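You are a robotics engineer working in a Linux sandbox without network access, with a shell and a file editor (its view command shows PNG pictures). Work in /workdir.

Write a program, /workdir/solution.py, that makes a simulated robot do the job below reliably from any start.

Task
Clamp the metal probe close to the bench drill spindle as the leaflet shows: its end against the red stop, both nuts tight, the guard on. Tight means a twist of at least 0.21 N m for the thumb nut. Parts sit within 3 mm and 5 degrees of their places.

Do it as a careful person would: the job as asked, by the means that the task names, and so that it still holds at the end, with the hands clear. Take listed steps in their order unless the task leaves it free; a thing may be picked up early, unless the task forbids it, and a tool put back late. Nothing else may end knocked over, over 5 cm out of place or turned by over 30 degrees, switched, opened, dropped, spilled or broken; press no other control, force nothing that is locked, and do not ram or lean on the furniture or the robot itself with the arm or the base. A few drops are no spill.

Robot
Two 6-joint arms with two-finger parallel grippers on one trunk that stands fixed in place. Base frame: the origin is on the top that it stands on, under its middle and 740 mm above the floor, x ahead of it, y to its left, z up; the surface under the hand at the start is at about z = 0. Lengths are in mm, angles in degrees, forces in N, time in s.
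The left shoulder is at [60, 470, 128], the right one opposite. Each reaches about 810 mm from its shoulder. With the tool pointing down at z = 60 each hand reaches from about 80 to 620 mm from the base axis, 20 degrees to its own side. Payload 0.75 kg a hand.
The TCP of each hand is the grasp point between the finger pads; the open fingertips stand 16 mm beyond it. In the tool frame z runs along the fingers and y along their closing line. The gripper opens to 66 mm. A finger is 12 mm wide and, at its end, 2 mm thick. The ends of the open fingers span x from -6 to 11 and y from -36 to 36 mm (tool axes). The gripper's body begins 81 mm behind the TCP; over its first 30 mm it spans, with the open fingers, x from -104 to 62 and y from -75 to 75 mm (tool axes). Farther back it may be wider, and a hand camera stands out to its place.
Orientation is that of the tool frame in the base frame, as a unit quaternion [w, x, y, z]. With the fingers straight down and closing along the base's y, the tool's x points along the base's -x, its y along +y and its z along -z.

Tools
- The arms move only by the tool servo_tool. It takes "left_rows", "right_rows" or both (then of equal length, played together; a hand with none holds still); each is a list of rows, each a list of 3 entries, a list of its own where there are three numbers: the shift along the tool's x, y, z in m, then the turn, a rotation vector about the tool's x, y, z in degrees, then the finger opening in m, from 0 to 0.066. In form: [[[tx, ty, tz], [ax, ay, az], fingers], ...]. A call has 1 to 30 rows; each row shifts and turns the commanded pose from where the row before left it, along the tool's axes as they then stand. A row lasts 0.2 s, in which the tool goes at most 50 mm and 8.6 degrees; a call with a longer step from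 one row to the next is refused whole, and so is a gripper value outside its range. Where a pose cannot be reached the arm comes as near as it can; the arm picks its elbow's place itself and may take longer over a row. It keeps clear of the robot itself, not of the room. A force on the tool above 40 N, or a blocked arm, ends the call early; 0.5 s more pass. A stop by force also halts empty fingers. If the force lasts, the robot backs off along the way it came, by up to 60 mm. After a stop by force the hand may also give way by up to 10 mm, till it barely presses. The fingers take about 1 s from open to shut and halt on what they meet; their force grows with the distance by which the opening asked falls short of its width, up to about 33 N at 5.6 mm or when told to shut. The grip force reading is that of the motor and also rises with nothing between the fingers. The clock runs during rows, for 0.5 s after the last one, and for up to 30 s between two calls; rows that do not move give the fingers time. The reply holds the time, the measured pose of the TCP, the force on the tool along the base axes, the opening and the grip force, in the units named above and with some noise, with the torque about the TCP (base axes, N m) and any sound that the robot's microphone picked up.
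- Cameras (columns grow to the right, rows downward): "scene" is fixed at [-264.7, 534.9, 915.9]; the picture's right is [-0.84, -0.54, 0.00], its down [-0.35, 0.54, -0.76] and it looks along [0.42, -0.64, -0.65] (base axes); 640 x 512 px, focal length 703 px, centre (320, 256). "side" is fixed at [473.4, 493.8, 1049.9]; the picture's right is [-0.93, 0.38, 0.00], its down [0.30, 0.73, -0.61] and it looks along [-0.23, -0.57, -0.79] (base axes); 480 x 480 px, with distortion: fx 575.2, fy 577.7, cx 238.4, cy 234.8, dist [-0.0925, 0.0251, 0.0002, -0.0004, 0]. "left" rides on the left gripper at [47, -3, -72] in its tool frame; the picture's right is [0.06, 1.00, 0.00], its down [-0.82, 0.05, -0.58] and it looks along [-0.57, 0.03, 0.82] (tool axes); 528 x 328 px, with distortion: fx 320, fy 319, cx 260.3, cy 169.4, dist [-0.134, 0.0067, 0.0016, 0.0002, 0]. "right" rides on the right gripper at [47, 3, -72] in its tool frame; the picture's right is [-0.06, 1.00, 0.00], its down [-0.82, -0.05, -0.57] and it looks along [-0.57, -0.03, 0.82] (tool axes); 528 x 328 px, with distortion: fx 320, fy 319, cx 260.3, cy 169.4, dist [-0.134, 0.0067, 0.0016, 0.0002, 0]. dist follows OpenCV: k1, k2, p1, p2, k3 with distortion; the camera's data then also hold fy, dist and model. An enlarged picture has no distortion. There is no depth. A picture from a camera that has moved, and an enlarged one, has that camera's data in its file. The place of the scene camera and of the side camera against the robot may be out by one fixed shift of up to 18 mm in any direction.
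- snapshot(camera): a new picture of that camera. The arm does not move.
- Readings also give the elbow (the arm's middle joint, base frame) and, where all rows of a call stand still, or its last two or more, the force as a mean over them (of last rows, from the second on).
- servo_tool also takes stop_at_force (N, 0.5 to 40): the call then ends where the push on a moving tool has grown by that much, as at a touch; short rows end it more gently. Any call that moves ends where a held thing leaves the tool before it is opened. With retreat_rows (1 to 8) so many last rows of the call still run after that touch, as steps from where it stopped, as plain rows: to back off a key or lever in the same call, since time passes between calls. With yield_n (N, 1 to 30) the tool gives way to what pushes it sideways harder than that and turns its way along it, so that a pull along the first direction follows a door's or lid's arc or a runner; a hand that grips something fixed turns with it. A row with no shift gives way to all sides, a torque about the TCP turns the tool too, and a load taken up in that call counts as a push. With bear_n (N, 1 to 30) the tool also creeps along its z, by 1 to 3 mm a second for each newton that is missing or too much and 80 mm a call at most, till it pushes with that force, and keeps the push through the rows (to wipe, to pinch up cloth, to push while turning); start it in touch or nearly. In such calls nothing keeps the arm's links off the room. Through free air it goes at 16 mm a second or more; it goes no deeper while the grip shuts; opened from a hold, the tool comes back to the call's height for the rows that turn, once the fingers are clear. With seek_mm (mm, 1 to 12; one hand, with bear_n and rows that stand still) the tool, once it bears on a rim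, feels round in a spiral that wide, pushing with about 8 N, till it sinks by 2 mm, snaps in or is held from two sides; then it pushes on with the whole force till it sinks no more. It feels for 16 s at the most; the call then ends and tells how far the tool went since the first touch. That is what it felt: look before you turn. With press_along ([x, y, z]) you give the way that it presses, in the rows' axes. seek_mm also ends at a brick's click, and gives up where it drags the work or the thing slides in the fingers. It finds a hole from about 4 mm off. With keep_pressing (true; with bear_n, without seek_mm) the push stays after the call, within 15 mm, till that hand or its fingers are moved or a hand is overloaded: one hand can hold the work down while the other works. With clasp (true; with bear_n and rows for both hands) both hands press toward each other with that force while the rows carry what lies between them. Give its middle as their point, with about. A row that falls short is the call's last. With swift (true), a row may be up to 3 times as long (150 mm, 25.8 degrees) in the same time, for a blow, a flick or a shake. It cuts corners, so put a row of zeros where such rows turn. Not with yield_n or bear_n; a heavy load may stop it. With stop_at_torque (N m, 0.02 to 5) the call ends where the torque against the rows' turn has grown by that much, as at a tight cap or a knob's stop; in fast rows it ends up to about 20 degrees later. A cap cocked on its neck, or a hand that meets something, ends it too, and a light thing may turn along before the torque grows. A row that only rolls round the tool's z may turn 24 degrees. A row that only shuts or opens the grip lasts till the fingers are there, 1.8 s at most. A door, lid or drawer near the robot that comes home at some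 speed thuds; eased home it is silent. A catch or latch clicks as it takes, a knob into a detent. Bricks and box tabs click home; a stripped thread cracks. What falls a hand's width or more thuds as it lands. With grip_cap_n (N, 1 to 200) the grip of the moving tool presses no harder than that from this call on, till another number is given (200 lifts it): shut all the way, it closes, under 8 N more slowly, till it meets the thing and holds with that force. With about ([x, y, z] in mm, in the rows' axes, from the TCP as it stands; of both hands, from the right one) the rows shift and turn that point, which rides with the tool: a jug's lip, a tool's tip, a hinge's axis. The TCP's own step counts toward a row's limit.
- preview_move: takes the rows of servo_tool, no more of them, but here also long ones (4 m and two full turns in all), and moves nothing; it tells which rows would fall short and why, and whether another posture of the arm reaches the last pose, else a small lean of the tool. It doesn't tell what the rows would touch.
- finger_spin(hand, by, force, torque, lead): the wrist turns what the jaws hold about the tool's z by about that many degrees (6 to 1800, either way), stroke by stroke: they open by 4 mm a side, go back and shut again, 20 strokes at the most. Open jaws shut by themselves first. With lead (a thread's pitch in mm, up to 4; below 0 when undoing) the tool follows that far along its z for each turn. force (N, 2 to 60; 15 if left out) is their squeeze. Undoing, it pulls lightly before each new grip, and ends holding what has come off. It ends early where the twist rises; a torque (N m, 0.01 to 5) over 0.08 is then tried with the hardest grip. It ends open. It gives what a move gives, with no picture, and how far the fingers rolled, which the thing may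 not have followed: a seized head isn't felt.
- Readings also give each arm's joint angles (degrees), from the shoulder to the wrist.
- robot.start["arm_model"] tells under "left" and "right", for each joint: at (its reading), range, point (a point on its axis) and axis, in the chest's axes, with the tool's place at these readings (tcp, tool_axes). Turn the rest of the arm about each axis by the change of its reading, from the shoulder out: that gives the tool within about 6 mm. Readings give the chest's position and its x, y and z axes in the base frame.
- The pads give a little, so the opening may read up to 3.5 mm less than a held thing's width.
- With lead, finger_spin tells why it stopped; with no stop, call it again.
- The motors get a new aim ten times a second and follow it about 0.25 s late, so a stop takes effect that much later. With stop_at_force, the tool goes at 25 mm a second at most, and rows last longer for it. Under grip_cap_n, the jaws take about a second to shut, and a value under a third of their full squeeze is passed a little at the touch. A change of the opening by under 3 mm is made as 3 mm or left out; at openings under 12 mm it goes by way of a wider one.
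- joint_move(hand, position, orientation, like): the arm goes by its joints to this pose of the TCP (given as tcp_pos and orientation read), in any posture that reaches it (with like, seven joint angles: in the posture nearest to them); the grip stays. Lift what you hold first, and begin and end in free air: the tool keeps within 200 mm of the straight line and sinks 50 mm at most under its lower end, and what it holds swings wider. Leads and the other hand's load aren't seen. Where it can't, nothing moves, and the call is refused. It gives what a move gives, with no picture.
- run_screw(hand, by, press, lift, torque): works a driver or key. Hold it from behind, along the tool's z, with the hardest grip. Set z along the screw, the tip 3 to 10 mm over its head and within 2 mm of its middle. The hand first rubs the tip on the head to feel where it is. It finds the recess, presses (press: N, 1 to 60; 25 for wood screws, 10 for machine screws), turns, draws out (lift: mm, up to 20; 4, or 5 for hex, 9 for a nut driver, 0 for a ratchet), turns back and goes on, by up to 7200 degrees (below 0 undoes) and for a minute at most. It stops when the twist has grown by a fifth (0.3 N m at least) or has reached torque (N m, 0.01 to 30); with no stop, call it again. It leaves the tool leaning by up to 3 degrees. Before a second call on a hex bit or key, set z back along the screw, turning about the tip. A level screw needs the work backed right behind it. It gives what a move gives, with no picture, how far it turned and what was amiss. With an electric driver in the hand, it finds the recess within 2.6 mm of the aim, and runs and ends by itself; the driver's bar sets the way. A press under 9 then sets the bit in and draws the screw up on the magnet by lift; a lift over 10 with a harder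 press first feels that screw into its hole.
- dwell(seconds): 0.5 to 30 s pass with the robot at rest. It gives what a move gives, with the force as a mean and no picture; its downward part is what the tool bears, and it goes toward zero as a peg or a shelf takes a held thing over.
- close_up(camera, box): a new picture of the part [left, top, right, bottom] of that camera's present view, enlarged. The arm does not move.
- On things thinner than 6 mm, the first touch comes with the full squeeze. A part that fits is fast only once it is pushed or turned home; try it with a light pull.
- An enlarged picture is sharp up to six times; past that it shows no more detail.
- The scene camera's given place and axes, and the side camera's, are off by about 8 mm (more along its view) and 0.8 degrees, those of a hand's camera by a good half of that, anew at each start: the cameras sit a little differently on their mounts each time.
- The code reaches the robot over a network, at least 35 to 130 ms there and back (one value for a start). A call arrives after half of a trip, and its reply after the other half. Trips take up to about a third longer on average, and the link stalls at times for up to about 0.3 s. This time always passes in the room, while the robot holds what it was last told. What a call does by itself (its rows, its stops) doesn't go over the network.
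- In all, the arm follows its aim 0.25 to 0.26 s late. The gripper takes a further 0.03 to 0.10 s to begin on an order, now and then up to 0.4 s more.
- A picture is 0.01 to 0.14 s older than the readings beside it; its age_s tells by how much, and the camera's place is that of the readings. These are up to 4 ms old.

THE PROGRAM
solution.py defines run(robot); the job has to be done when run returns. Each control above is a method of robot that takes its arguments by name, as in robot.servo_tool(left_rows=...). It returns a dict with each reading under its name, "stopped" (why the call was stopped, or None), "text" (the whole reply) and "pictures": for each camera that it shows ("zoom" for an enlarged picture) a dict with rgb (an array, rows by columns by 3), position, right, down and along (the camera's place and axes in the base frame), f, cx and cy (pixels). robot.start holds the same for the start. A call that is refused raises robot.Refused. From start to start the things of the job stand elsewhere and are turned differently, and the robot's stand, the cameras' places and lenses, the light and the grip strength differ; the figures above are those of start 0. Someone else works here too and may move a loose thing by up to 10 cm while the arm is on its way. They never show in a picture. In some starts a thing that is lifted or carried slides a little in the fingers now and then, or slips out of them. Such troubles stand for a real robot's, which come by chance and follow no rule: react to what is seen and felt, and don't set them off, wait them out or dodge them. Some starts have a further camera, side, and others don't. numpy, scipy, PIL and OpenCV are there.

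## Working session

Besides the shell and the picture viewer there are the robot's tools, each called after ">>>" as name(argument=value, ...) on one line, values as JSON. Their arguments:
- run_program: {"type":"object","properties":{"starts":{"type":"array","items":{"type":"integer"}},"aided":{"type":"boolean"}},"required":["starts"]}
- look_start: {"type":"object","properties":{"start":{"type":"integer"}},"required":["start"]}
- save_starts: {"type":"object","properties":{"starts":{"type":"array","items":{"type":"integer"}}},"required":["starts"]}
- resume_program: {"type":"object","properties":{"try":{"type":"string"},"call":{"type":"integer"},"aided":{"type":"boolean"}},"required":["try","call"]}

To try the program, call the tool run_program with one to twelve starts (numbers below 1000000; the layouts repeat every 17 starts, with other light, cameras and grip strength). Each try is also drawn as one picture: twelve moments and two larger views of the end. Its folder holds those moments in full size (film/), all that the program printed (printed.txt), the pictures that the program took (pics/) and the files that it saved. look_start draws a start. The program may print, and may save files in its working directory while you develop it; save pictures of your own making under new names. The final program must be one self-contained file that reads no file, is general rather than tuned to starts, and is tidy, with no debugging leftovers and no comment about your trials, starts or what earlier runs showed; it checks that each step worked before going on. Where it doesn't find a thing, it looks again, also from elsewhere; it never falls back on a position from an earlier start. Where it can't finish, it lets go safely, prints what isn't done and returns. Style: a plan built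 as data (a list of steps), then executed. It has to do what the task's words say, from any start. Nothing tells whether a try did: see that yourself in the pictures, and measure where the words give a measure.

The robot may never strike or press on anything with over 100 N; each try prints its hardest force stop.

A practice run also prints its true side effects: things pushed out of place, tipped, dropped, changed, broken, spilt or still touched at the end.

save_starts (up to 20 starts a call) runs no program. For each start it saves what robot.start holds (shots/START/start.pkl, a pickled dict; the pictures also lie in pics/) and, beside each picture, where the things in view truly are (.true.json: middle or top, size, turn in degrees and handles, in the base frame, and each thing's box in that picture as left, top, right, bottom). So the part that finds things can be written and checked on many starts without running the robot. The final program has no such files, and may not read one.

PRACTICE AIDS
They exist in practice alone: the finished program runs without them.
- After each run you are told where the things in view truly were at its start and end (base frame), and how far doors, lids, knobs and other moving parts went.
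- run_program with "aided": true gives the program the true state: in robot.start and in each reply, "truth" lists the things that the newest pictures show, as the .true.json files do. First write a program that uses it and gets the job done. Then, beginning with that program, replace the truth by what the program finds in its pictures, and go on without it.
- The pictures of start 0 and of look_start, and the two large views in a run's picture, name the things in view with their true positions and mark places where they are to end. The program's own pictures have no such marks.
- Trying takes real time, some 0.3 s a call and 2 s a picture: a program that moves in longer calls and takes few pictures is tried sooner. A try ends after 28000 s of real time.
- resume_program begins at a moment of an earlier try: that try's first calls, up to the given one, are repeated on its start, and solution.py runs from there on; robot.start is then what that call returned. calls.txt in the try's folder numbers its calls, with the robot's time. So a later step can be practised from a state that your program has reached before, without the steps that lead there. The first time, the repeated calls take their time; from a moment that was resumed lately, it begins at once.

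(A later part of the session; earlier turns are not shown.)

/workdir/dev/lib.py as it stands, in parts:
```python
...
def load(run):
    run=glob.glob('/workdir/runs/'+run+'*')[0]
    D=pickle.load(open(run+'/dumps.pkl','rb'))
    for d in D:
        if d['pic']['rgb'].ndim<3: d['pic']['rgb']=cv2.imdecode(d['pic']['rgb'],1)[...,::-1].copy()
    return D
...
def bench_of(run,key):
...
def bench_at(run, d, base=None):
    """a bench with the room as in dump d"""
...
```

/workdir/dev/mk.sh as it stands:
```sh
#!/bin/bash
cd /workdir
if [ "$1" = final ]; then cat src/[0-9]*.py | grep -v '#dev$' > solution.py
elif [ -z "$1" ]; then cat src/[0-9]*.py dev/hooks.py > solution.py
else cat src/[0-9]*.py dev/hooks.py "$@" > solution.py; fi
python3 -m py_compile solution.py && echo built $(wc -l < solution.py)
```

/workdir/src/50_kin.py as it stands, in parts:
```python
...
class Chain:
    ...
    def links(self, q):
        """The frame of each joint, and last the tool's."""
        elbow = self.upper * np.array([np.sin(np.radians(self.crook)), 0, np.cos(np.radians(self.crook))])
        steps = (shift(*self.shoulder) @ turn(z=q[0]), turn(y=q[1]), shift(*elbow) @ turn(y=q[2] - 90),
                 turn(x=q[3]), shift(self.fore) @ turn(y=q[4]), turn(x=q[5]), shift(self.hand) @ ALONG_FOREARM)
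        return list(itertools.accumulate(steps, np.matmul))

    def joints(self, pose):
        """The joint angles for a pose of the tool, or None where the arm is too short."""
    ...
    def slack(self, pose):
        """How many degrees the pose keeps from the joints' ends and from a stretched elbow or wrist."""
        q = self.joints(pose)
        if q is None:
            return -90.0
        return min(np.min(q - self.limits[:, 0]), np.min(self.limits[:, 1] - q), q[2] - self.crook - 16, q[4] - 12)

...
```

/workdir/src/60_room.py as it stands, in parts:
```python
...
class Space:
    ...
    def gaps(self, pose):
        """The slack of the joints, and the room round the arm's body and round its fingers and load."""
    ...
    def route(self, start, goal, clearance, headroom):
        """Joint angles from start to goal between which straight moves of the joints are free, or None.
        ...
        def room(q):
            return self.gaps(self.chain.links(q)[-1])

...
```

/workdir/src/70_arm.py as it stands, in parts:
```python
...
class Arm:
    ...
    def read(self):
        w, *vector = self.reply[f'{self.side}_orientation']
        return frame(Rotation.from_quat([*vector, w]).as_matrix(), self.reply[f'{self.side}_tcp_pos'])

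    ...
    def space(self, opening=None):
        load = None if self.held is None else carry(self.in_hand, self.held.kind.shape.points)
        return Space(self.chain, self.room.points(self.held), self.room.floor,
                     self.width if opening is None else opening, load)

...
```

```bash
cd /workdir; cat src/70_arm.py; grep -B12 -A6 'STOP' runs/025_start434/printed.txt | cut -c1-260
```

```text
# --------------------------------------------------------------------------- the arm


def camera_pose(picture):
    return frame(np.transpose([picture['right'], picture['down'], picture['along']]), picture['position'])


class Arm:
    """One arm and its camera. All poses that go in and out are true ones, as far as it is calibrated."""

    FRICTION = np.array([0.14, 0.36, 0.38, 0.17, 0.16, 0.13])  # by how much each moving joint trails its aim
    GAZE = unit((-0.43, 0.0, 0.9))  # the way from the camera to the middle of its free view

    def __init__(self, robot, side, room):
        self.robot, self.side, self.room = robot, side, room
        self.reply = robot.start
        self.chain = Chain(robot.start['arm_model'][side], np.array(robot.start['chest position']))
        self.calibration = Calibration(self.chain, inv(self.read()) @ camera_pose(robot.start['pictures'][side]))
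        self.aim = self.home = self.read()
        self.opening = self.width
        self.goal = self.chain.joints(self.aim)
        self.sag, self.drag, self.adrift = np.zeros(6), np.zeros(6), False
        self.held, self.in_hand, self.held_width = None, None, 0.0
        self.picture_readings, self.picture_shift = None, np.zeros(3)
        self.gains = white_balance(robot.start['pictures'][side]['rgb'])

    # ----- readings

    def read(self):
        w, *vector = self.reply[f'{self.side}_orientation']
        return frame(Rotation.from_quat([*vector, w]).as_matrix(), self.reply[f'{self.side}_tcp_pos'])

    @property
    def readings(self):
        return self.chain.joints(self.read())

    @property
    def pose(self):
        return self.calibration.true(self.readings)

    @property
    def bound_for(self):
        return self.calibration.true(self.goal)

    @property
    def width(self):
        return self.reply[f'{self.side}_gripper_width']

    @property
    def slipped(self):
        return self.held is not None and self.width < max(self.held_width - 3.5, min(self.held_width - 0.8, 0.2))

    def torque_about(self, point):
        lever = (self.pose[:3, 3] - point) / 1000
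        return self.reply[f'{self.side}_wrist_torque'] + np.cross(lever, self.reply[f'{self.side}_ft_force'])

    def space(self, opening=None):
        load = None if self.held is None else carry(self.in_hand, self.held.kind.shape.points)
        return Space(self.chain, self.room.points(self.held), self.room.floor,
                     self.width if opening is None else opening, load)

    # ----- moving

    def aims(self, goals):
        """What to command so that the joints come to read these angles, one after the other."""
        out = []
        for q in goals:
            self.drag = np.clip(self.drag + (q - self.goal) / 0.1, -1, 1)
            self.goal = q
            out.append(self.chain.links(q + self.sag + self.drag * self.FRICTION)[-1])
        return out

    def rows(self, aims, longest):
        """The rows that take the command through these poses, each so many times the usual row at most."""
        rows, last = [], self.aim
        for aim in aims:
            step = untwist(inv(last) @ aim)
            count = int(max(np.linalg.norm(step[:3]) / 48, np.linalg.norm(step[3:]) / 8.4) / longest) + 1
            for pose in [between(last, aim, (k + 1) / count) for k in range(count)]:
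                step, last = untwist(inv(last) @ pose).round(6), pose
                rows.append([(step[:3] / 1000).tolist(), step[3:].tolist(), self.opening / 1000])
        return rows

    def play(self, aims, **options):
        """Command these poses row by row; tell why the arm stopped early, if it did."""
        rows, self.aim = self.rows(aims, 3 if options.get('swift') else 1), aims[-1]
        for first in range(0, len(rows), 30):
            self.reply = self.robot.servo_tool(**{f'{self.side}_rows': rows[first:first + 30]}, **options)
            if self.reply['stopped']:
                log('STOP', self.reply['stopped'], self.width, self.reply['right_ft_force'])  #dev
                self.aim, self.goal, self.adrift = self.read(), self.readings, True
                if 'left the tool' in self.reply['stopped']:
                    self.held_width = np.inf
                break
        if self.slipped:
            raise Trouble(f'the {self.held.kind.name} slipped out of the fingers')
        return self.reply['stopped']

    def may_reach(self, pose):
        """Whether the robot, which keeps clear of itself, would let the tool come to a pose near its foot."""
        nearer = shift(*3 * unit((self.chain.shoulder - pose[:3, 3]) * [1, 1, 0])) @ pose
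        above, end = (self.calibration.readings(raised(nearer, rise)) for rise in (120, 0))
        way = [*np.linspace(self.goal, above, 7)[1:], end]
        rows = self.rows([self.chain.links(q + self.sag)[-1] for q in way], np.inf)
        return f'{len(rows)} (row' not in self.robot.preview_move(**{f'{self.side}_rows': rows})['text']

    def follow(self, poses, **options):
        return self.play(self.aims([self.calibration.readings(pose) for pose in poses]), **options)

    def line(self, start, end, pace):
        """Poses along a straight line, pace mm apart at most."""
        step = untwist(inv(start) @ end)
        count = int(max(np.linalg.norm(step[:3]), 3 * np.linalg.norm(step[3:])) / pace) + 1
        return [between(start, end, (k + 1) / count) for k in range(count)]

    def glide(self, *ends, pace=8.0, **options):
        """Go on from the last goal along straight lines."""
        poses = [pose for a, b in zip([self.bound_for, *ends], ends) for pose in self.line(a, b, pace)]
        return self.follow(poses + poses[-1:], **options)

    def learn_sag(self, share):
        """In free air, take a share of what the joints fall short by as their sag.

        A stop moves the command unseen; then the joints tell where the command stands instead.
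        """
        if self.adrift:
            self.goal, self.adrift = self.readings, False
            self.aim = self.aims([self.goal])[0]
        self.sag = np.clip(self.sag + np.clip(share * (self.goal - self.readings), -1, 1), -3, 3)

    def way_to(self, target):
        """The corners of a free way to a pose, in joint angles, or None. A load is carried as low as can be."""
        space = self.space(max(self.width, self.opening))
        margins = [(22, 20), (15, 45), (15, 100)] * (self.held is not None) + [(22, 400), (15, 400), (10, 400)]
        ways = (space.route(self.chain.joints(self.pose), self.chain.joints(target), clearance, headroom)
                for clearance, headroom in margins if space.gaps(target).min() > 0)
        return next(filter(None, ways), None)

    def travel(self, target):
        """Go to a pose through free air."""
        self.learn_sag(0)
        way = self.way_to(target)
        if way is None:
            raise Trouble('there is no free way for the arm')
        poses = []
        for a, b in zip(way, way[1:]):
            count = int(max(np.linalg.norm((b - a) * REACHES) / 30, np.abs(b - a).max() / 7)) + 2
            shares = np.linspace(0, 1, count + 1)[1:]
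            shares = (shares + np.sin(shares * np.pi / 2) ** 2) / 2
            poses += [self.chain.links(a + share * (b - a))[-1] for share in [*shares, 1.0]]
        if self.follow(poses):
            raise Trouble('the arm met something on its way')
        far_off = np.linalg.norm((self.pose - target)[:3, 3]) > 6
        log('  far off', (self.pose - target)[:3, 3], self.sag) if far_off else None  #dev
        self.learn_sag(0.8 if far_off else 0.5)
        if far_off and self.follow([target] * 2):
            raise Trouble('the arm met something on its way')

    def settle(self, target, way, point=TIP, tolerance=0.8):
        """Come to rest at a pose along a way, and come again till a point of the tool is on it."""
        before = shift(*-10 * unit(way)) @ target
        goal = self.calibration.readings(target)
        run_up = self.calibration.readings(before) - goal
        run_up = np.where(np.abs(run_up) < 0.7, np.copysign(0.7, run_up), run_up)
        stopped = self.follow([*self.line(self.bound_for, before, 8), *self.line(before, target, 3.4), target])
        for attempt in range(5):
            miss = carry(self.pose, point) - carry(target, point)
            along = miss @ unit(way)
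            across = np.linalg.norm(miss - along * unit(way))
            log('  settle', attempt, miss, round(np.linalg.norm(untwist(inv(target) @ self.pose)[3:]), 2), self.sag)  #dev
            if stopped or np.linalg.norm(miss) > 15:
                self.sag = np.zeros(6)
                raise Trouble('the arm does not get where it should')
            if attempt == 4 or (across < tolerance * (1 + 0.15 * attempt) and abs(along) < 1.6):
                return
            self.learn_sag(0.7)
            stopped = self.play(self.aims([goal + share * run_up for share in (1, 1, 0.6, 0.3, 0, 0)]))

    def grip(self, opening):
        self.opening = float(np.clip(opening, 0, FULL_OPENING))
        self.play([self.aim])

    # ----- looking

    def view(self, picture):
        camera = camera_pose(picture)
        camera[:3, 3] += self.picture_shift
        self.picture_readings = self.chain.joints(camera @ inv(self.calibration.given_mount))
        tool = self.calibration.true(self.picture_readings)
        blockers = moved(finger_planes(round(self.width)), tool)
        rgb = np.minimum(np.asarray(picture['rgb']) * self.gains, 255 * self.gains.min())
        view = View({**picture, 'rgb': rgb}, tool @ self.calibration.mount, blockers)
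        dump(view, tool, self)  #dev
        return view

    def look(self):
        picture = self.robot.snapshot(camera=self.side)['pictures'][self.side]
        self.picture_shift = (self.read() @ self.calibration.given_mount)[:3, 3] - picture['position']
        return self.view(picture)

    def zoom(self, view, points, margin=12):
        """An enlarged picture of where these points lie in a view."""
        pixels = view.project(points)
        low, high = pixels.min(axis=0) - margin, pixels.max(axis=0) + margin
        half = view.size / 2 * np.clip(((high - low) / view.size).max(), 0.2, 1.0)
        middle = np.clip((low + high) / 2, half, view.size - half)
        box = [int(round(v)) for v in (*(middle - half), *(middle + half))]
        return self.view(self.robot.close_up(camera=self.side, box=box)['pictures']['zoom'])

    def viewpoint(self, point, distance, bearing, leans):
        """A free pose from which the camera sees a point, from this bearing if it can; or None."""
        space, bodies, options = self.space(), self.room.bodies(self.held), []
        for yaw, lean, further in itertools.product(range(0, 360, 20), leans, (0, 50, 100)):
            pose = turn(z=yaw) @ turn(y=lean) @ DOWN
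            pose = shift(*point - carry(pose, self.calibration.mount[:3, 3] + (distance + further) * self.GAZE)) @ pose
            if self.chain.slack(pose) > 6:
                options.append((abs(wrap(yaw - bearing)) + further + 2 * leans.index(lean), pose))
        for _, pose in sorted(options, key=lambda option: option[0]):
            eye = carry(pose, self.calibration.mount[:3, 3])
            if min(space.gaps(pose)[1:]) > 28 and not hidden((point + 45 * EZ)[None], eye, bodies, 5.0)[0]:
                return pose
        return None


===== Fit the cradle by the end stop
direct [331.84  95.    12.  ] 45 0.0
      #36       #37   measure [333.82  94.49  -1.43   0.02  -0.69  -3.12] 0.71 1.7 
  settle 0 [-0.3   2.79 -0.73] 0.46 [ 0.1  -0.87  0.53  0.31 -0.54  0.25]
  settle 1 [-0.16  1.48 -1.22] 0.11 [ 0.06 -1.21  1.09  0.3  -0.45  0.55]
  settle 2 [-0.63 -0.23 -2.73] 0.44 [ 0.05 -1.58  1.69  0.2  -0.57  0.72]
  settle 3 [ 0.09 -1.34 -1.34] 0.31 [-0.01 -1.94  2.02  0.23 -0.82  0.85]
      #38       #39   measure [334.83  94.65  -2.5    0.22  -2.59  -3.14] 0.65 1.3 
  at grasp [ 1.02 -0.24 -1.19  0.48  0.04  0.19] [334.72  94.97   7.48] 3.1
  gripped 27.8 33.0 [ 1.01 -0.25 -1.02  0.38  0.15  0.15]
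      #40       #41   held [-0.47  0.07  1.45 -0.   -0.75 -0.04] 0.75 width 27.8
  plate [0. 0. 0. 0. 0. 0.] 0.0 0
STOP stopped in row 4 (right hand): the force on the tool passed its limit at 40 N (the readings are from after the stop); the commanded pose is now the measured one 27.8 [-2.2, -15.1, -3.7]
Fit the cradle by the end stop: the arm met something on its way
  far off [-9.2  -7.29 -3.1 ] [-0.01 -1.94  2.02  0.23 -0.82  0.85]
      #42       #43   held [-0.08 -0.13  0.1  -0.4   0.19 -0.  ] 0.77 width 27.8
  plate [-0.03  0.39 -0.2  -0.1  -0.25 -0.11] 0.79 140
  settle 0 [-3.57 -7.49 -0.96] 0.68 [-0.59 -0.94  1.02  0.52 -0.43 -0.15]
  settle 1 [-1.51 -1.44  0.27] 0.18 [-0.29  0.06  0.08  0.07 -0.26  0.07]
--
  turned 0 897.0 5.4 28.8
  turned 0 905.5 4.8 28.8
  turned 0 916.8 4.3 28.8
  turned 0 925.2 3.7 28.8
      #180       #181   nut [-0.35 -0.02  3.08  0.64 -0.76  0.  ] 0.72 []
  turned 0 933.9 3.1 28.8
  turned 0 942.4 2.5 28.5
  turned 0 952.3 1.9 28.8
  turned 0 960.8 1.4 28.5
      #182       #183   nut [-0.08 -0.04  0.75  0.69 -0.91  0.  ] 0.73 []
  turned 0 969.2 0.7 29.1
  turned 0 976.1 0.4 29.1
STOP stopped in row 8 (right hand): the torque grew by the amount asked; the commanded pose is now the measured one 29.1 [-6.1, -2.1, -0.2]
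  turned 0 981.8 0.1 29.1
      #184       #185   nut [-0.25 -0.05 -0.22  0.87 -1.18  0.  ] 0.73 []
  FELT [0.01 0.05 0.05 0.03 0.06 0.02 0.04 0.07 0.09 0.03 0.07 0.08 0.1  0.11 0.16 0.13 0.11 0.12 0.15 0.03 0.14 0.16]
  tighter 0 0 0.03 28.5
  tighter 0 0 0.28 28.5
  tighter 0 0 0.26 28.2
```

```bash
cd /workdir; cat dev/n1.py; for s in 400 401 403 404 405 406 407 408 409 410 411; do echo "-- $s $(grep gripped runs/023_start$s/printed.txt | head -1 | awk '{print $3}')"; python3 dev/n1.py 023_start$s | cut -c1-200; done
```

```text
import re,sys,glob,ast
import numpy as np
for d in sorted(glob.glob('/workdir/runs/%s_start*'%sys.argv[1])):
    txt=open(d+'/printed.txt').read()
    for sec in txt.split('===== Tighten the thumb nut ')[1:]:
        sec=sec.split('===== state')[0]; y=-195 if sec.startswith('by the drill') else -281
        stroke=int(re.search(r'stroke (\d+)',sec).group(1)); out=[]; total=0; last=None; n=0; pend=0
        for line in sec.split('\n'):
            if ' turned ' in line:
                h=float(line.split(' turned ')[1].split()[2]); pend+= stroke if h>1.2 else min(stroke,90); out.append('.') if h<1 else None
            if 'STOP' in line: out.append('S')
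            if 'tighter' in line: tq=float(line.split('tighter')[1].split()[2]); n+=1; pend+=2; mx=max(mx,tq) if n>1 else tq
            m=re.search(r"nut \[([^\]]*)\] ([\d.]+) (\[.*\])",line)
            if m:
                t=[x for x in ast.literal_eval(m.group(3)) if abs(x['centre'][1]-y)<5]
                if not t: continue
                yaw=t[0]['yaw']
                if last is not None:
                    dd=(last-yaw)%360; dd+=360*round((pend-20-dd)/360); total+=dd
                hh=float(m.group(1).split()[2])
                if hh<1.2: out.append('%s%d(h%.2f)'%('T%d:%.2f '%(n,mx) if n else '',total,hh))
                last=yaw; pend=0; n=0
        print(d[-3:],y,stroke,' '.join(out))
-- 400 26.4
-- 401 22.2
-- 403 21.3
-- 404 32.6
-- 405 24.4
-- 406 33.5
-- 407 23.7
-- 408 33.4
-- 409 31.4
-- 410 33.0
-- 411 33.1
```

```bash
cd /workdir; python3 dev/n1.py 023 | cut -c1-220; grep -h "tight at" runs/023*/printed.txt | sed 's/.*Tighten the thumb nut//' | paste - - 
```

```text
400 -195 95 1859(h0.79) . . . S . 2211(h-0.26) T22:0.63 2216(h-0.43) 2216(h-0.43) T22:0.69 2220(h-0.59)
400 -281 165 . 1910(h0.50) . . . . 2211(h-0.49) T22:0.50 2215(h-0.44) 2215(h-0.41) T22:0.47 2219(h-0.40)
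401 -195 90 . . 2171(h0.01) T22:0.50 2202(h-0.05) 2202(h0.25) T22:0.54 2214(h-0.08) 2214(h-0.11) T22:0.56 2217(h0.14) 2217(h0.44) T22:0.48 2220(h0.10) 2220(h0.09) T22:0.52 2223(h-0.09)
401 -281 165 1977(h0.69) . . S . 2202(h-0.08) T22:0.43 2214(h-0.07) 2214(h-0.02) T22:0.44 2219(h-0.06)
403 -195 90 . . 2171(h0.05) T22:0.54 2195(h0.06) 2195(h0.02) T22:0.63 2199(h-0.05) 2199(h-0.04) T22:0.63 2203(h-0.08)
403 -281 165 . 1898(h0.88) . . . . 2204(h-0.13) T22:0.52 2210(h-0.38) 2210(h-0.37) T22:0.54 2214(h-0.21)
404 -195 90 1804(h0.98) . . . 2164(h-0.30) T22:0.56 2204(h-0.38) 2204(h-0.39) T22:0.65 2220(h-0.19)
404 -281 165 1900(h0.70) . . . S . 2197(h0.06) T22:0.43 2212(h-0.06) 2212(h-0.00) T22:0.52 2219(h0.00)
405 -195 90 . . 2152(h0.20) T22:0.52 2189(h0.15) 2189(h0.13) T22:0.58 2193(h0.17) 2193(h0.15) T22:0.56 2197(h0.23) 2197(h0.19) T22:0.58 2199(h0.01) 2199(h0.13) T22:0.63 2201(h0.18)
405 -281 165 1990(h0.70) . . S . 2184(h-0.04) T22:0.42 2194(h0.09) 2194(h0.07) T22:0.47 2198(h0.05)
406 -195 90 1793(h1.13) . . . 2153(h-0.19) T22:0.62 2193(h-0.27) 2193(h-0.32) T22:0.65 2206(h-0.28) 2206(h-0.31) T22:0.66 2210(h-0.19)
406 -281 165 1897(h1.10) . . S . 2212(h0.09) T22:0.64 2221(h-0.16) 2221(h-0.17) T22:0.60 2224(h-0.10)
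407 -195 90 . . 2151(h0.41) . S . 2210(h0.08) T22:0.64 2215(h-0.16) 2215(h-0.16) T22:0.59 2219(h0.10)
407 -281 165 1988(h1.05) . . S . 2200(h0.00) T22:0.50 2204(h0.09) 2204(h0.04) T22:0.54 2207(h0.17)
408 -195 90 1806(h1.08) . . . 2170(h-0.05) T22:0.57 2196(h-0.45) 2196(h-0.64) T22:0.73 2203(h-0.26)
408 -281 165 . 1901(h0.54) . . . S . 2182(h-0.50) T22:0.55 2200(h-0.33) 2200(h-0.33) T22:0.56 2204(h-0.66)
409 -195 90 1813(h1.05) . . S . 2172(h-0.33) T22:0.68 2202(h-0.28) 2202(h-0.23) T22:0.76 2208(h-0.63)
409 -281 165 1989(h0.64) . . . . 2222(h-0.13) T22:0.67 2227(h-0.19) 2227(h-0.16) T22:0.64 2231(h-0.23)
410 -195 90 1789(h1.18) . . . 2149(h0.10) T22:0.41 2190(h-0.27) 2190(h-0.27) T22:0.59 2215(h-0.09) 2215(h-0.07) T22:0.64 2219(h-0.27)
410 -281 165 1982(h0.85) . . S . 2196(h-0.30) T22:0.56 2220(h-0.26) 2220(h-0.25) T22:0.69 2226(h-0.03)
411 -195 90 1789(h0.84) . . . . 2148(h-0.44) T22:0.52 2188(h-0.60) 2188(h-0.63) T22:0.71 2206(h-0.52) 2206(h-0.55) T22:0.76 2211(h-0.52)
411 -281 165 . 1904(h0.73) . . . . 2209(h-0.39) T22:0.67 2213(h-0.67) 2213(h-0.62) T22:0.64 2216(h-0.41)
```

```bash
cd /workdir; cat src/50_kin.py src/60_room.py; python3 - <<'E'
exec(open('/workdir/dev/lib.py').read())
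for run,i in (('025_start434',40),):
    D=load(run); b=bench_of(run,0)
    for k in (i-4,i-2,i):
        t=D[k]['tool']; print(k,t[:3,3],b.arm.chain.joints(t),b.arm.chain.slack(t))
E
grep -B8 -A3 'STOP.*force' runs/023_start400/printed.txt | cut -c1-200
```

```text
# --------------------------------------------------------------------------- arm kinematics

DOWN = turn(y=180)  # fingers down, closing along y, the camera looking along x
ALONG_FOREARM = turn(y=90)


class Chain:
    """The six joints of an arm."""

    GRAVITY = 9.81e-3
    # The links that the joints carry: the joint, the mass in kg, and where it lies in the joint's frame.
    MASSES = ((1, 0.79, (21, 0, 226)), (2, 0.32, (106, 0, 0)), (3, 0.41, (251, 7, 0)),
              (4, 0.12, (47, 0, 10)), (5, 0.84, (100, 0, 18)))
    AXES = (EZ, EY, EY, EX, EY, EX)

    def __init__(self, model, chest):
        points = np.array(model['point'], float)
        self.shoulder = points[1] + chest
        self.upper = np.linalg.norm(points[3] - points[1])
        self.fore = np.linalg.norm(points[5] - points[3])
        self.hand = np.linalg.norm(np.array(model['tcp']) - points[5])
        rise = (points[3] - points[1])[2] / self.upper
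        reach = np.sign((points[3] - points[1])[:2] @ (points[5] - points[1])[:2])
        self.crook = reach * np.degrees(np.arccos(rise)) - model['at'][1]
        self.limits = np.array([model['range'][k] for k in (0, 1, 3, 4, 5, 6)], float)

    def links(self, q):
        """The frame of each joint, and last the tool's."""
        elbow = self.upper * np.array([np.sin(np.radians(self.crook)), 0, np.cos(np.radians(self.crook))])
        steps = (shift(*self.shoulder) @ turn(z=q[0]), turn(y=q[1]), shift(*elbow) @ turn(y=q[2] - 90),
                 turn(x=q[3]), shift(self.fore) @ turn(y=q[4]), turn(x=q[5]), shift(self.hand) @ ALONG_FOREARM)
        return list(itertools.accumulate(steps, np.matmul))

    def joints(self, pose):
        """The joint angles for a pose of the tool, or None where the arm is too short."""
        x, y, z = pose[:3, 3] - self.hand * pose[:3, 2] - self.shoulder
        out = np.hypot(x, y)
        far = np.hypot(out, z)
        a, b = self.upper, self.fore
        if not abs(a - b) + 50 < far < a + b:
            return None
        upper = np.degrees(np.arctan2(out, z) - np.arccos((a * a + far * far - b * b) / (2 * a * far)))
        bend = np.degrees(np.arccos((far * far - a * a - b * b) / (2 * a * b)))
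        q = [np.degrees(np.arctan2(y, x)), upper - self.crook, bend + self.crook]
        m = inv(turn(z=q[0]) @ turn(y=q[1] + q[2] - 90)) @ pose @ inv(ALONG_FOREARM)
        wrist = np.arctan2(m[1, 0], -m[2, 0]), np.arccos(np.clip(m[0, 0], -1, 1)), np.arctan2(m[0, 1], m[0, 2])
        return np.r_[q, np.degrees(wrist)]

    def slack(self, pose):
        """How many degrees the pose keeps from the joints' ends and from a stretched elbow or wrist."""
        q = self.joints(pose)
        if q is None:
            return -90.0
        return min(np.min(q - self.limits[:, 0]), np.min(self.limits[:, 1] - q), q[2] - self.crook - 16, q[4] - 12)

    def torques(self, q):
        """The torque of the arm's own weight on each joint, in N m."""
        links = self.links(q)
        out = np.zeros(6)
        for joint, mass, place in self.MASSES:
            centre = carry(links[joint], place)
            for k in range(1, joint + 1):
                axis, arm = links[k][:3, :3] @ self.AXES[k], centre - links[k][:3, 3]
                out[k] += mass * self.GRAVITY * (axis[1] * arm[0] - axis[0] * arm[1])
        return out


class Calibration:
    """Where the hand and its camera truly are at given readings, learnt from views of the plate.

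    The unknowns are each joint's offset and its flex under weight, the camera's seat, and the plate's place.
    """

    DOUBT = np.array([0.01, 0.6, 0.6, 3, 3, 3, 0.01, 0.05, 0.12, 0.5, 0.5, 0.5,
                      4, 4, 8, 0.4, 0.4, 0.4, 300, 300, 90])
    FLOOR = np.diag(np.array([0.2, 0.2, 0.3, 0.08, 0.08, 0.05]) ** 2)

    def __init__(self, chain, mount):
        self.chain, self.given_mount = chain, mount
        self.values = np.zeros(len(self.DOUBT))
        self.sights = []

    def unpack(self, values=None):
        values = self.values if values is None else values
        return (values[:6], values[6:12], self.given_mount @ twist(values[12:18]),
                shift(*values[18:20], PLATE_HEIGHT) @ turn(z=values[20]))

    @property
    def mount(self):
        return self.unpack()[2]

    @property
    def plate(self):
        return self.unpack()[3]

    def error(self, q):
        """By how much the true joint angles exceed those read."""
        return self.values[:6] + self.values[6:12] * self.chain.torques(q)

    def true(self, q):
        return self.chain.links(q + self.error(q))[-1]

    def readings(self, pose):
        """The joint readings at which the tool truly has this pose."""
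        q = self.chain.joints(pose)
        if q is None:
            raise Trouble('a pose is out of reach')
        return q - self.error(q - self.values[:6])

    def add(self, q, camera, fit):
        """Take in a fit of the plate at the readings q, or without readings a fit of the fingers."""
        spread = np.linalg.inv(fit.information + 1e-4 * np.eye(6)) + self.FLOOR
        weight = np.linalg.inv(np.linalg.cholesky(spread))
        torques = None if q is None else self.chain.torques(q)
        self.sights.append((q, torques, inv(fit.pose) @ camera, weight))

    def misses(self, values):
        offsets, flex, mount, plate = self.unpack(values)
        out = []
        for q, torques, seen, weight in self.sights:
            thing = np.eye(4) if q is None else inv(self.chain.links(q + offsets + flex * torques)[-1]) @ plate
            out.append(weight @ untwist(seen @ inv(mount) @ thing))
        return np.array(out)

    def solve(self, rounds):
        for _ in range(rounds):
            misses = self.misses(self.values)
            trust = 1 / np.sqrt(1 + (misses ** 2).sum(axis=1, keepdims=True) / 20)
            slope = np.stack([((self.misses(self.values + step) - misses) * trust).ravel() / 0.01
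                              for step in 0.01 * np.eye(len(self.values))], axis=1)
            prior = np.diag(self.DOUBT ** -2.0)
            self.values -= np.linalg.solve(slope.T @ slope + prior,
                                           slope.T @ (misses * trust).ravel() + prior @ self.values)


# --------------------------------------------------------------------------- keeping clear


def gap(bodies, pose, points):
    """How far the points keep from the bodies at this pose, at the least."""
    local = np.c_[carry(inv(pose), points), np.ones(len(points))].T
    return min((planes @ local).max(axis=0).min(initial=np.inf) for planes in bodies)


REACHES = np.array([7.0, 7.0, 6.0, 2.5, 3.5, 1.8])  # about how many mm the hand goes for a degree of each joint
BODY_PLANES = [hull(points) for points in HAND_BODY]
BODY_CORNERS = np.vstack(HAND_BODY)
FOREARM_PLANES = {joint: [hull(points) for points in bodies] for joint, bodies in FOREARM.items()}


@functools.lru_cache(None)
def finger_planes(opening):
    return [hull(points) for points in finger_points(opening)]


class Solid:
    """Something that is in the way of the hand and of its camera."""

    def __init__(self, points, bodies, pose):
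        self.points, self.bodies, self.pose = points, bodies, pose

    @classmethod
    def of(cls, bodies, pose=np.eye(4), step=10.0):
        return cls(np.vstack([cloud(points, step) for points in bodies]), [hull(points) for points in bodies], pose)


class Part(Solid):
    def __init__(self, kind, pose, merit=0.0, seen_from=None):
        super().__init__(kind.cloud, kind.shape.bodies, pose)
        self.kind, self.merit, self.seen_from, self.mounted = kind, merit, seen_from, False

    @property
    def middle(self):
        return carry(self.pose, self.kind.middle)


class Room:
    """The fixed things by name and the parts, as far as they are known. No hand goes below the floor."""

    def __init__(self):
        self.fixed, self.parts = {}, []
        self.floor = TALLEST

    def solids(self, without):
        return [solid for solid in [*self.fixed.values(), *self.parts] if solid not in without]

    def points(self, *without):
        return np.vstack([carry(solid.pose, solid.points) for solid in self.solids(without)])

    def bodies(self, *without):
        return [body for solid in self.solids(without) for body in moved(solid.bodies, solid.pose)]


class Space:
    """The room that an arm has, with its fingers so far open and a load of points in them."""

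    LEAST, AMPLE = -4.0, 12.0
    ARM_DOUBT = 3.0  # the forearm's place is known less well than the hand's

    def __init__(self, chain, points, floor, opening, load=None):
        self.chain, self.points, self.floor = chain, points, floor
        ends = [*finger_points(round(opening)), *([] if load is None else [load])]
        self.end_planes = [hull(points) for points in ends]
        self.end_corners = np.vstack(ends)

    def gaps(self, pose):
        """The slack of the joints, and the room round the arm's body and round its fingers and load."""
        slack = self.chain.slack(pose)
        if slack < 0:
            return np.array([slack, 0.0, 0.0])
        links = self.chain.links(self.chain.joints(pose))
        beside = self.points[np.abs(carry(inv(links[2]), self.points)[:, 1:]).max(axis=1) < 80]
        forearm = min(gap(planes, links[joint], beside) for joint, planes in FOREARM_PLANES.items()) - self.ARM_DOUBT
        near = self.points[np.linalg.norm(self.points - carry(pose, (0, 0, -80)), axis=1) < 200]
        body = min(gap(BODY_PLANES, pose, near), forearm, carry(pose, BODY_CORNERS)[:, 2].min() - self.floor)
        ends = min(gap(self.end_planes, pose, near), carry(pose, self.end_corners)[:, 2].min() - self.floor)
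        return np.array([slack, body, ends])

    def ease(self, poses):
        """How easily the arm works at all these poses: hardly below 0, not at all below LEAST, well at AMPLE."""
        worst = self.AMPLE
        for pose in poses:
            slack, body, ends = self.gaps(pose)
            worst = min(worst, 1.5 * (slack - 3), body - 6, 12 * (ends - 0.5))
            if worst < self.LEAST:
                break
        return worst

    def route(self, start, goal, clearance, headroom):
        """Joint angles from start to goal between which straight moves of the joints are free, or None.

        None of them puts the tool higher than the headroom over the higher end.
        """
        def room(q):
            return self.gaps(self.chain.links(q)[-1])

        wanted = np.array([3.0, clearance, clearance])
        at_ends = [np.minimum(room(q) - 1.5, wanted) for q in (start, goal)]

        def free(q):
            needs = [least + REACHES.dot(np.abs(q - end)) / 12 for least, end in zip(at_ends, (start, goal))]
            return np.all(room(q) >= np.min([wanted, *needs], axis=0))

        def passable(a, b):
            shares = np.linspace(0, 1, int(REACHES @ np.abs(b - a) / 15) + 3)[1:-1]
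            return all(free(a + share * (b - a)) for share in sorted(shares, key=lambda s: abs(s - 0.5)))

        random = np.random.default_rng(0)
        nodes, known = [start, goal], {}
        ends = [self.chain.links(q)[-1] for q in nodes]
        level = max(end[2, 3] for end in ends)

        def levelled(poses, lowest):
            poses = (raised(pose, np.clip(pose[2, 3], lowest, level + headroom) - pose[2, 3]) for pose in poses)
            return (q for q in map(self.chain.joints, poses) if q is not None)

        ways_out = [raised(back(end, retreat), rise) for end in ends
                    for rise, retreat in itertools.product((0, 50, 120), (0, 40, 100)) if rise + retreat]
        for spread in (0, 8, 15, 25, 35, 45):
            tried = start + random.random((6 * spread, 1)) * (goal - start) + random.normal(0, spread, (6 * spread, 6))
            tried = levelled((self.chain.links(q)[-1] for q in tried), level)
            nodes += itertools.islice((q for q in tried if np.all(room(q) >= wanted)), 25)
            nodes += [q for q in levelled(ways_out, 0) if spread == 8 and free(q)]
            costs = np.linalg.norm((np.array(nodes)[:, None] - nodes) * REACHES, axis=2) + 20
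            while True:
                for (i, j), ok in known.items():
                    costs[i, j] = costs[j, i] = costs[i, j] * ok
                before = dijkstra(costs, indices=1, return_predecessors=True)[1]
                if before[0] < 0:
                    break
                way = [0]
                while way[-1] != 1:
                    way.append(before[way[-1]])
                for leg in zip(way, way[1:]):
                    if leg not in known:
                        known[leg] = passable(nodes[leg[0]], nodes[leg[1]])
                    if not known[leg]:
                        break
                else:
                    return [nodes[k] for k in way]
        return None


36 [280.62  99.59  57.96] [ 82.1   57.17  40.67 -45.35  80.81 -88.22] 12.826243124720165
38 [304.22  94.71  31.05] [ 79.78  58.91  42.54 -46.06  77.03 -87.13] 11.087443770433723
40 [319.08  92.81  37.34] [ 78.28  60.47  38.07 -45.28  79.23 -91.3 ] 9.528002909051182
      #37       #38   measure [333.71  94.79  -2.73  -0.18  -0.77  -3.13] 0.65 2.8 
  settle 0 [0.09 2.52 3.62] 0.79 [ 0.18 -0.64 -0.42  0.3  -0.18  0.29]
  settle 1 [0.35 0.85 0.05] 0.11 [ 0.11 -0.55 -0.24  0.54 -0.    0.12]
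      #39       #40   measure [334.04  95.13  -2.74  -0.1   -0.87  -3.1 ] 0.66 0.4 
  at grasp [ 1.41 -0.62  0.27 -0.04  0.18  0.14] [335.65  95.66   6.56] 1.5
  gripped 27.8 27.4 [ 1.54 -0.73  0.56 -0.05  0.33  0.14]
      #41       #42   held [ 0.25  0.18  0.08 -0.1  -0.87 -0.26] 0.66 width 27.8
  plate [0. 0. 0. 0. 0. 0.] 0.0 0
STOP stopped in row 6 (right hand): the force on the tool passed its limit at 40 N (the readings are from after the stop); the commanded pose is now the measured one 27.8 [1.6, 5.9, -1.1]
Fit the cradle by the end stop: the arm met something on its way
  far off [-4.71 -3.96  4.69] [ 0.11 -0.55 -0.24  0.54 -0.    0.12]
      #43       #44   held [-0.05 -0.16  0.02 -0.53  0.08 -0.05] 0.71 width 27.8
```

```bash
cd /workdir; sed -n 1,3p runs/025_start434/calls.txt; grep -n -B3 -A3 'passed its limit' runs/025_start434/calls.txt | cut -c1-400; python3 - <<'E'
exec(open('/workdir/dev/lib.py').read())
for run,i in (('025_start434',41),('023_start400',42)):
    D=load(run); b=bench_at(run,D[i]); arm=b.arm
    held=[p for p,(n,_,m,h) in zip(b.room.parts,D[i]['parts']) if h][0]
    arm.held,arm.in_hand=held,D[i]['in_hand']
    sp=arm.space(48); a,c=arm.chain.joints(D[i]['tool']),arm.chain.joints(D[i+2]['tool'])
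    print('crook',arm.chain.crook)
    for cl,hr in [(22, 20), (15, 45), (15, 100),(22,400)]:
        way=sp.route(a,c,cl,hr)
        if way: break
    print(cl,hr)
    for q in way: print(q, arm.chain.links(q)[-1][:3,3], sp.gaps(arm.chain.links(q)[-1]))
    for s in np.linspace(0,1,8):
        q=way[0]+s*(way[1]-way[0]); print('  ',q, arm.chain.links(q)[-1][:3,3], sp.gaps(arm.chain.links(q)[-1]))
E
```

```text
1 1.3 s servo_tool
2 1.4 s snapshot
3 1.5 s close_up
crook 11.22512118497335
22 20
[ 78.28  60.46  38.07 -45.28  79.24 -91.3 ] [319.08  92.81  37.44] [ 9.54 34.86  3.69]
[ 80.76  49.54  41.31 -39.32  57.79 -90.59] [273.46 175.7  140.48] [14.09 93.38 45.1 ]
[ 76.57  12.87  99.99 -45.47  54.49 -84.02] [280.47 -45.48 140.48] [42.49 32.95 26.59]
[ 82.98  -0.53 123.93 -66.34  40.74 -84.  ] [227.91 -82.63 136.42] [28.74 62.67 49.04]
[ 77.14 -26.   143.84 -50.64  61.12 -77.59] [ 240.95 -284.67  140.48] [34.16 53.95 41.42]
[ 58.78 -17.47 141.62 -56.92  44.73 -82.9 ] [ 310.68 -283.38  120.48] [32.73 63.72 22.44]
   [ 78.28  60.46  38.07 -45.28  79.24 -91.3 ] [319.08  92.81  37.44] [ 9.54 34.86  3.69]
   [ 78.63  58.9   38.53 -44.43  76.17 -91.2 ] [314.19 105.98  49.56] [11.1  48.42 13.27]
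   [ 78.99  57.34  38.99 -43.57  73.11 -91.1 ] [308.72 118.84  62.55] [11.77 59.4  18.5 ]
   [ 79.34  55.78  39.46 -42.72  70.05 -91.  ] [302.7  131.31  76.41] [12.23 69.67 22.57]
   [ 79.7   54.22  39.92 -41.87  66.98 -90.9 ] [296.13 143.31  91.15] [12.7  75.59 27.47]
   [ 80.05  52.66  40.39 -41.02  63.92 -90.8 ] [289.05 154.76 106.75] [13.16 80.6  32.94]
   [ 80.41  51.1   40.85 -40.17  60.86 -90.7 ] [281.48 165.59 123.2 ] [13.63 85.98 37.13]
   [ 80.76  49.54  41.31 -39.32  57.79 -90.59] [273.46 175.7  140.48] [14.09 93.38 45.1 ]
crook 11.221272529614613
22 20
[ 78.26  60.39  38.62 -45.2   78.85 -90.99] [318.97  92.07  34.93] [ 9.61 32.71  2.56]
[ 80.99  57.78  38.25 -44.82  82.86 -91.18] [291.03  94.49  63.45] [11.03 54.96 18.88]
[ 73.98  45.34  52.   -48.91  84.85 -98.26] [357.01  20.9  126.05] [24.66 47.58 38.7 ]
[ 83.33  -0.07 122.59 -65.91  42.03 -84.52] [228.68 -79.16 140.81] [30.03 64.69 49.37]
[ 77.23 -25.01 142.09 -50.58  62.34 -78.02] [ 243.23 -280.28  146.05] [35.91 59.2  47.94]
[ 59.18 -16.94 140.05 -56.45  46.23 -83.52] [ 313.44 -280.07  126.05] [34.23 63.65 28.74]
   [ 78.26  60.39  38.62 -45.2   78.85 -90.99] [318.97  92.07  34.93] [ 9.61 32.71  2.56]
   [ 78.65  60.02  38.57 -45.15  79.42 -91.02] [315.02  92.58  39.04] [ 9.98 36.79  4.96]
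   [ 79.04  59.64  38.51 -45.09  79.99 -91.05] [311.06  93.03  43.13] [10.36 40.87  7.41]
   [ 79.43  59.27  38.46 -45.04  80.57 -91.08] [307.08  93.43  47.22] [10.73 44.57  9.8 ]
   [ 79.82  58.9   38.41 -44.98  81.14 -91.1 ] [303.08  93.78  51.29] [11.1  44.97 12.15]
   [ 80.21  58.53  38.36 -44.93  81.72 -91.13] [299.08  94.07  55.36] [11.14 47.42 14.45]
   [ 80.6   58.15  38.3  -44.87  82.29 -91.16] [295.06  94.31  59.41] [11.08 50.7  16.69]
   [ 80.99  57.78  38.25 -44.82  82.86 -91.18] [291.03  94.49  63.45] [11.03 54.96 18.88]
```

```bash
cd /workdir; cp -r src dev/src_bak_025; dev/mk.sh dev/x15.py; tail -8 solution.py; grep -n "^_run = run" -A3 solution.py
```

```text
built 2616
        except (Trouble, StopIteration) as t:
            log('FAILED', step.title, t)
            try: fitter.stand_back()
            except Trouble as t: log('no stand back', t)
    save_state(bench, 99)
    fitter.stand_back()
    log('doubts', fitter.probe_gap)
Fitter.TRIES = 6
2542:_run = run
2543-def run(robot):
2544-    try:
2545-        _run(Counted(robot))
```

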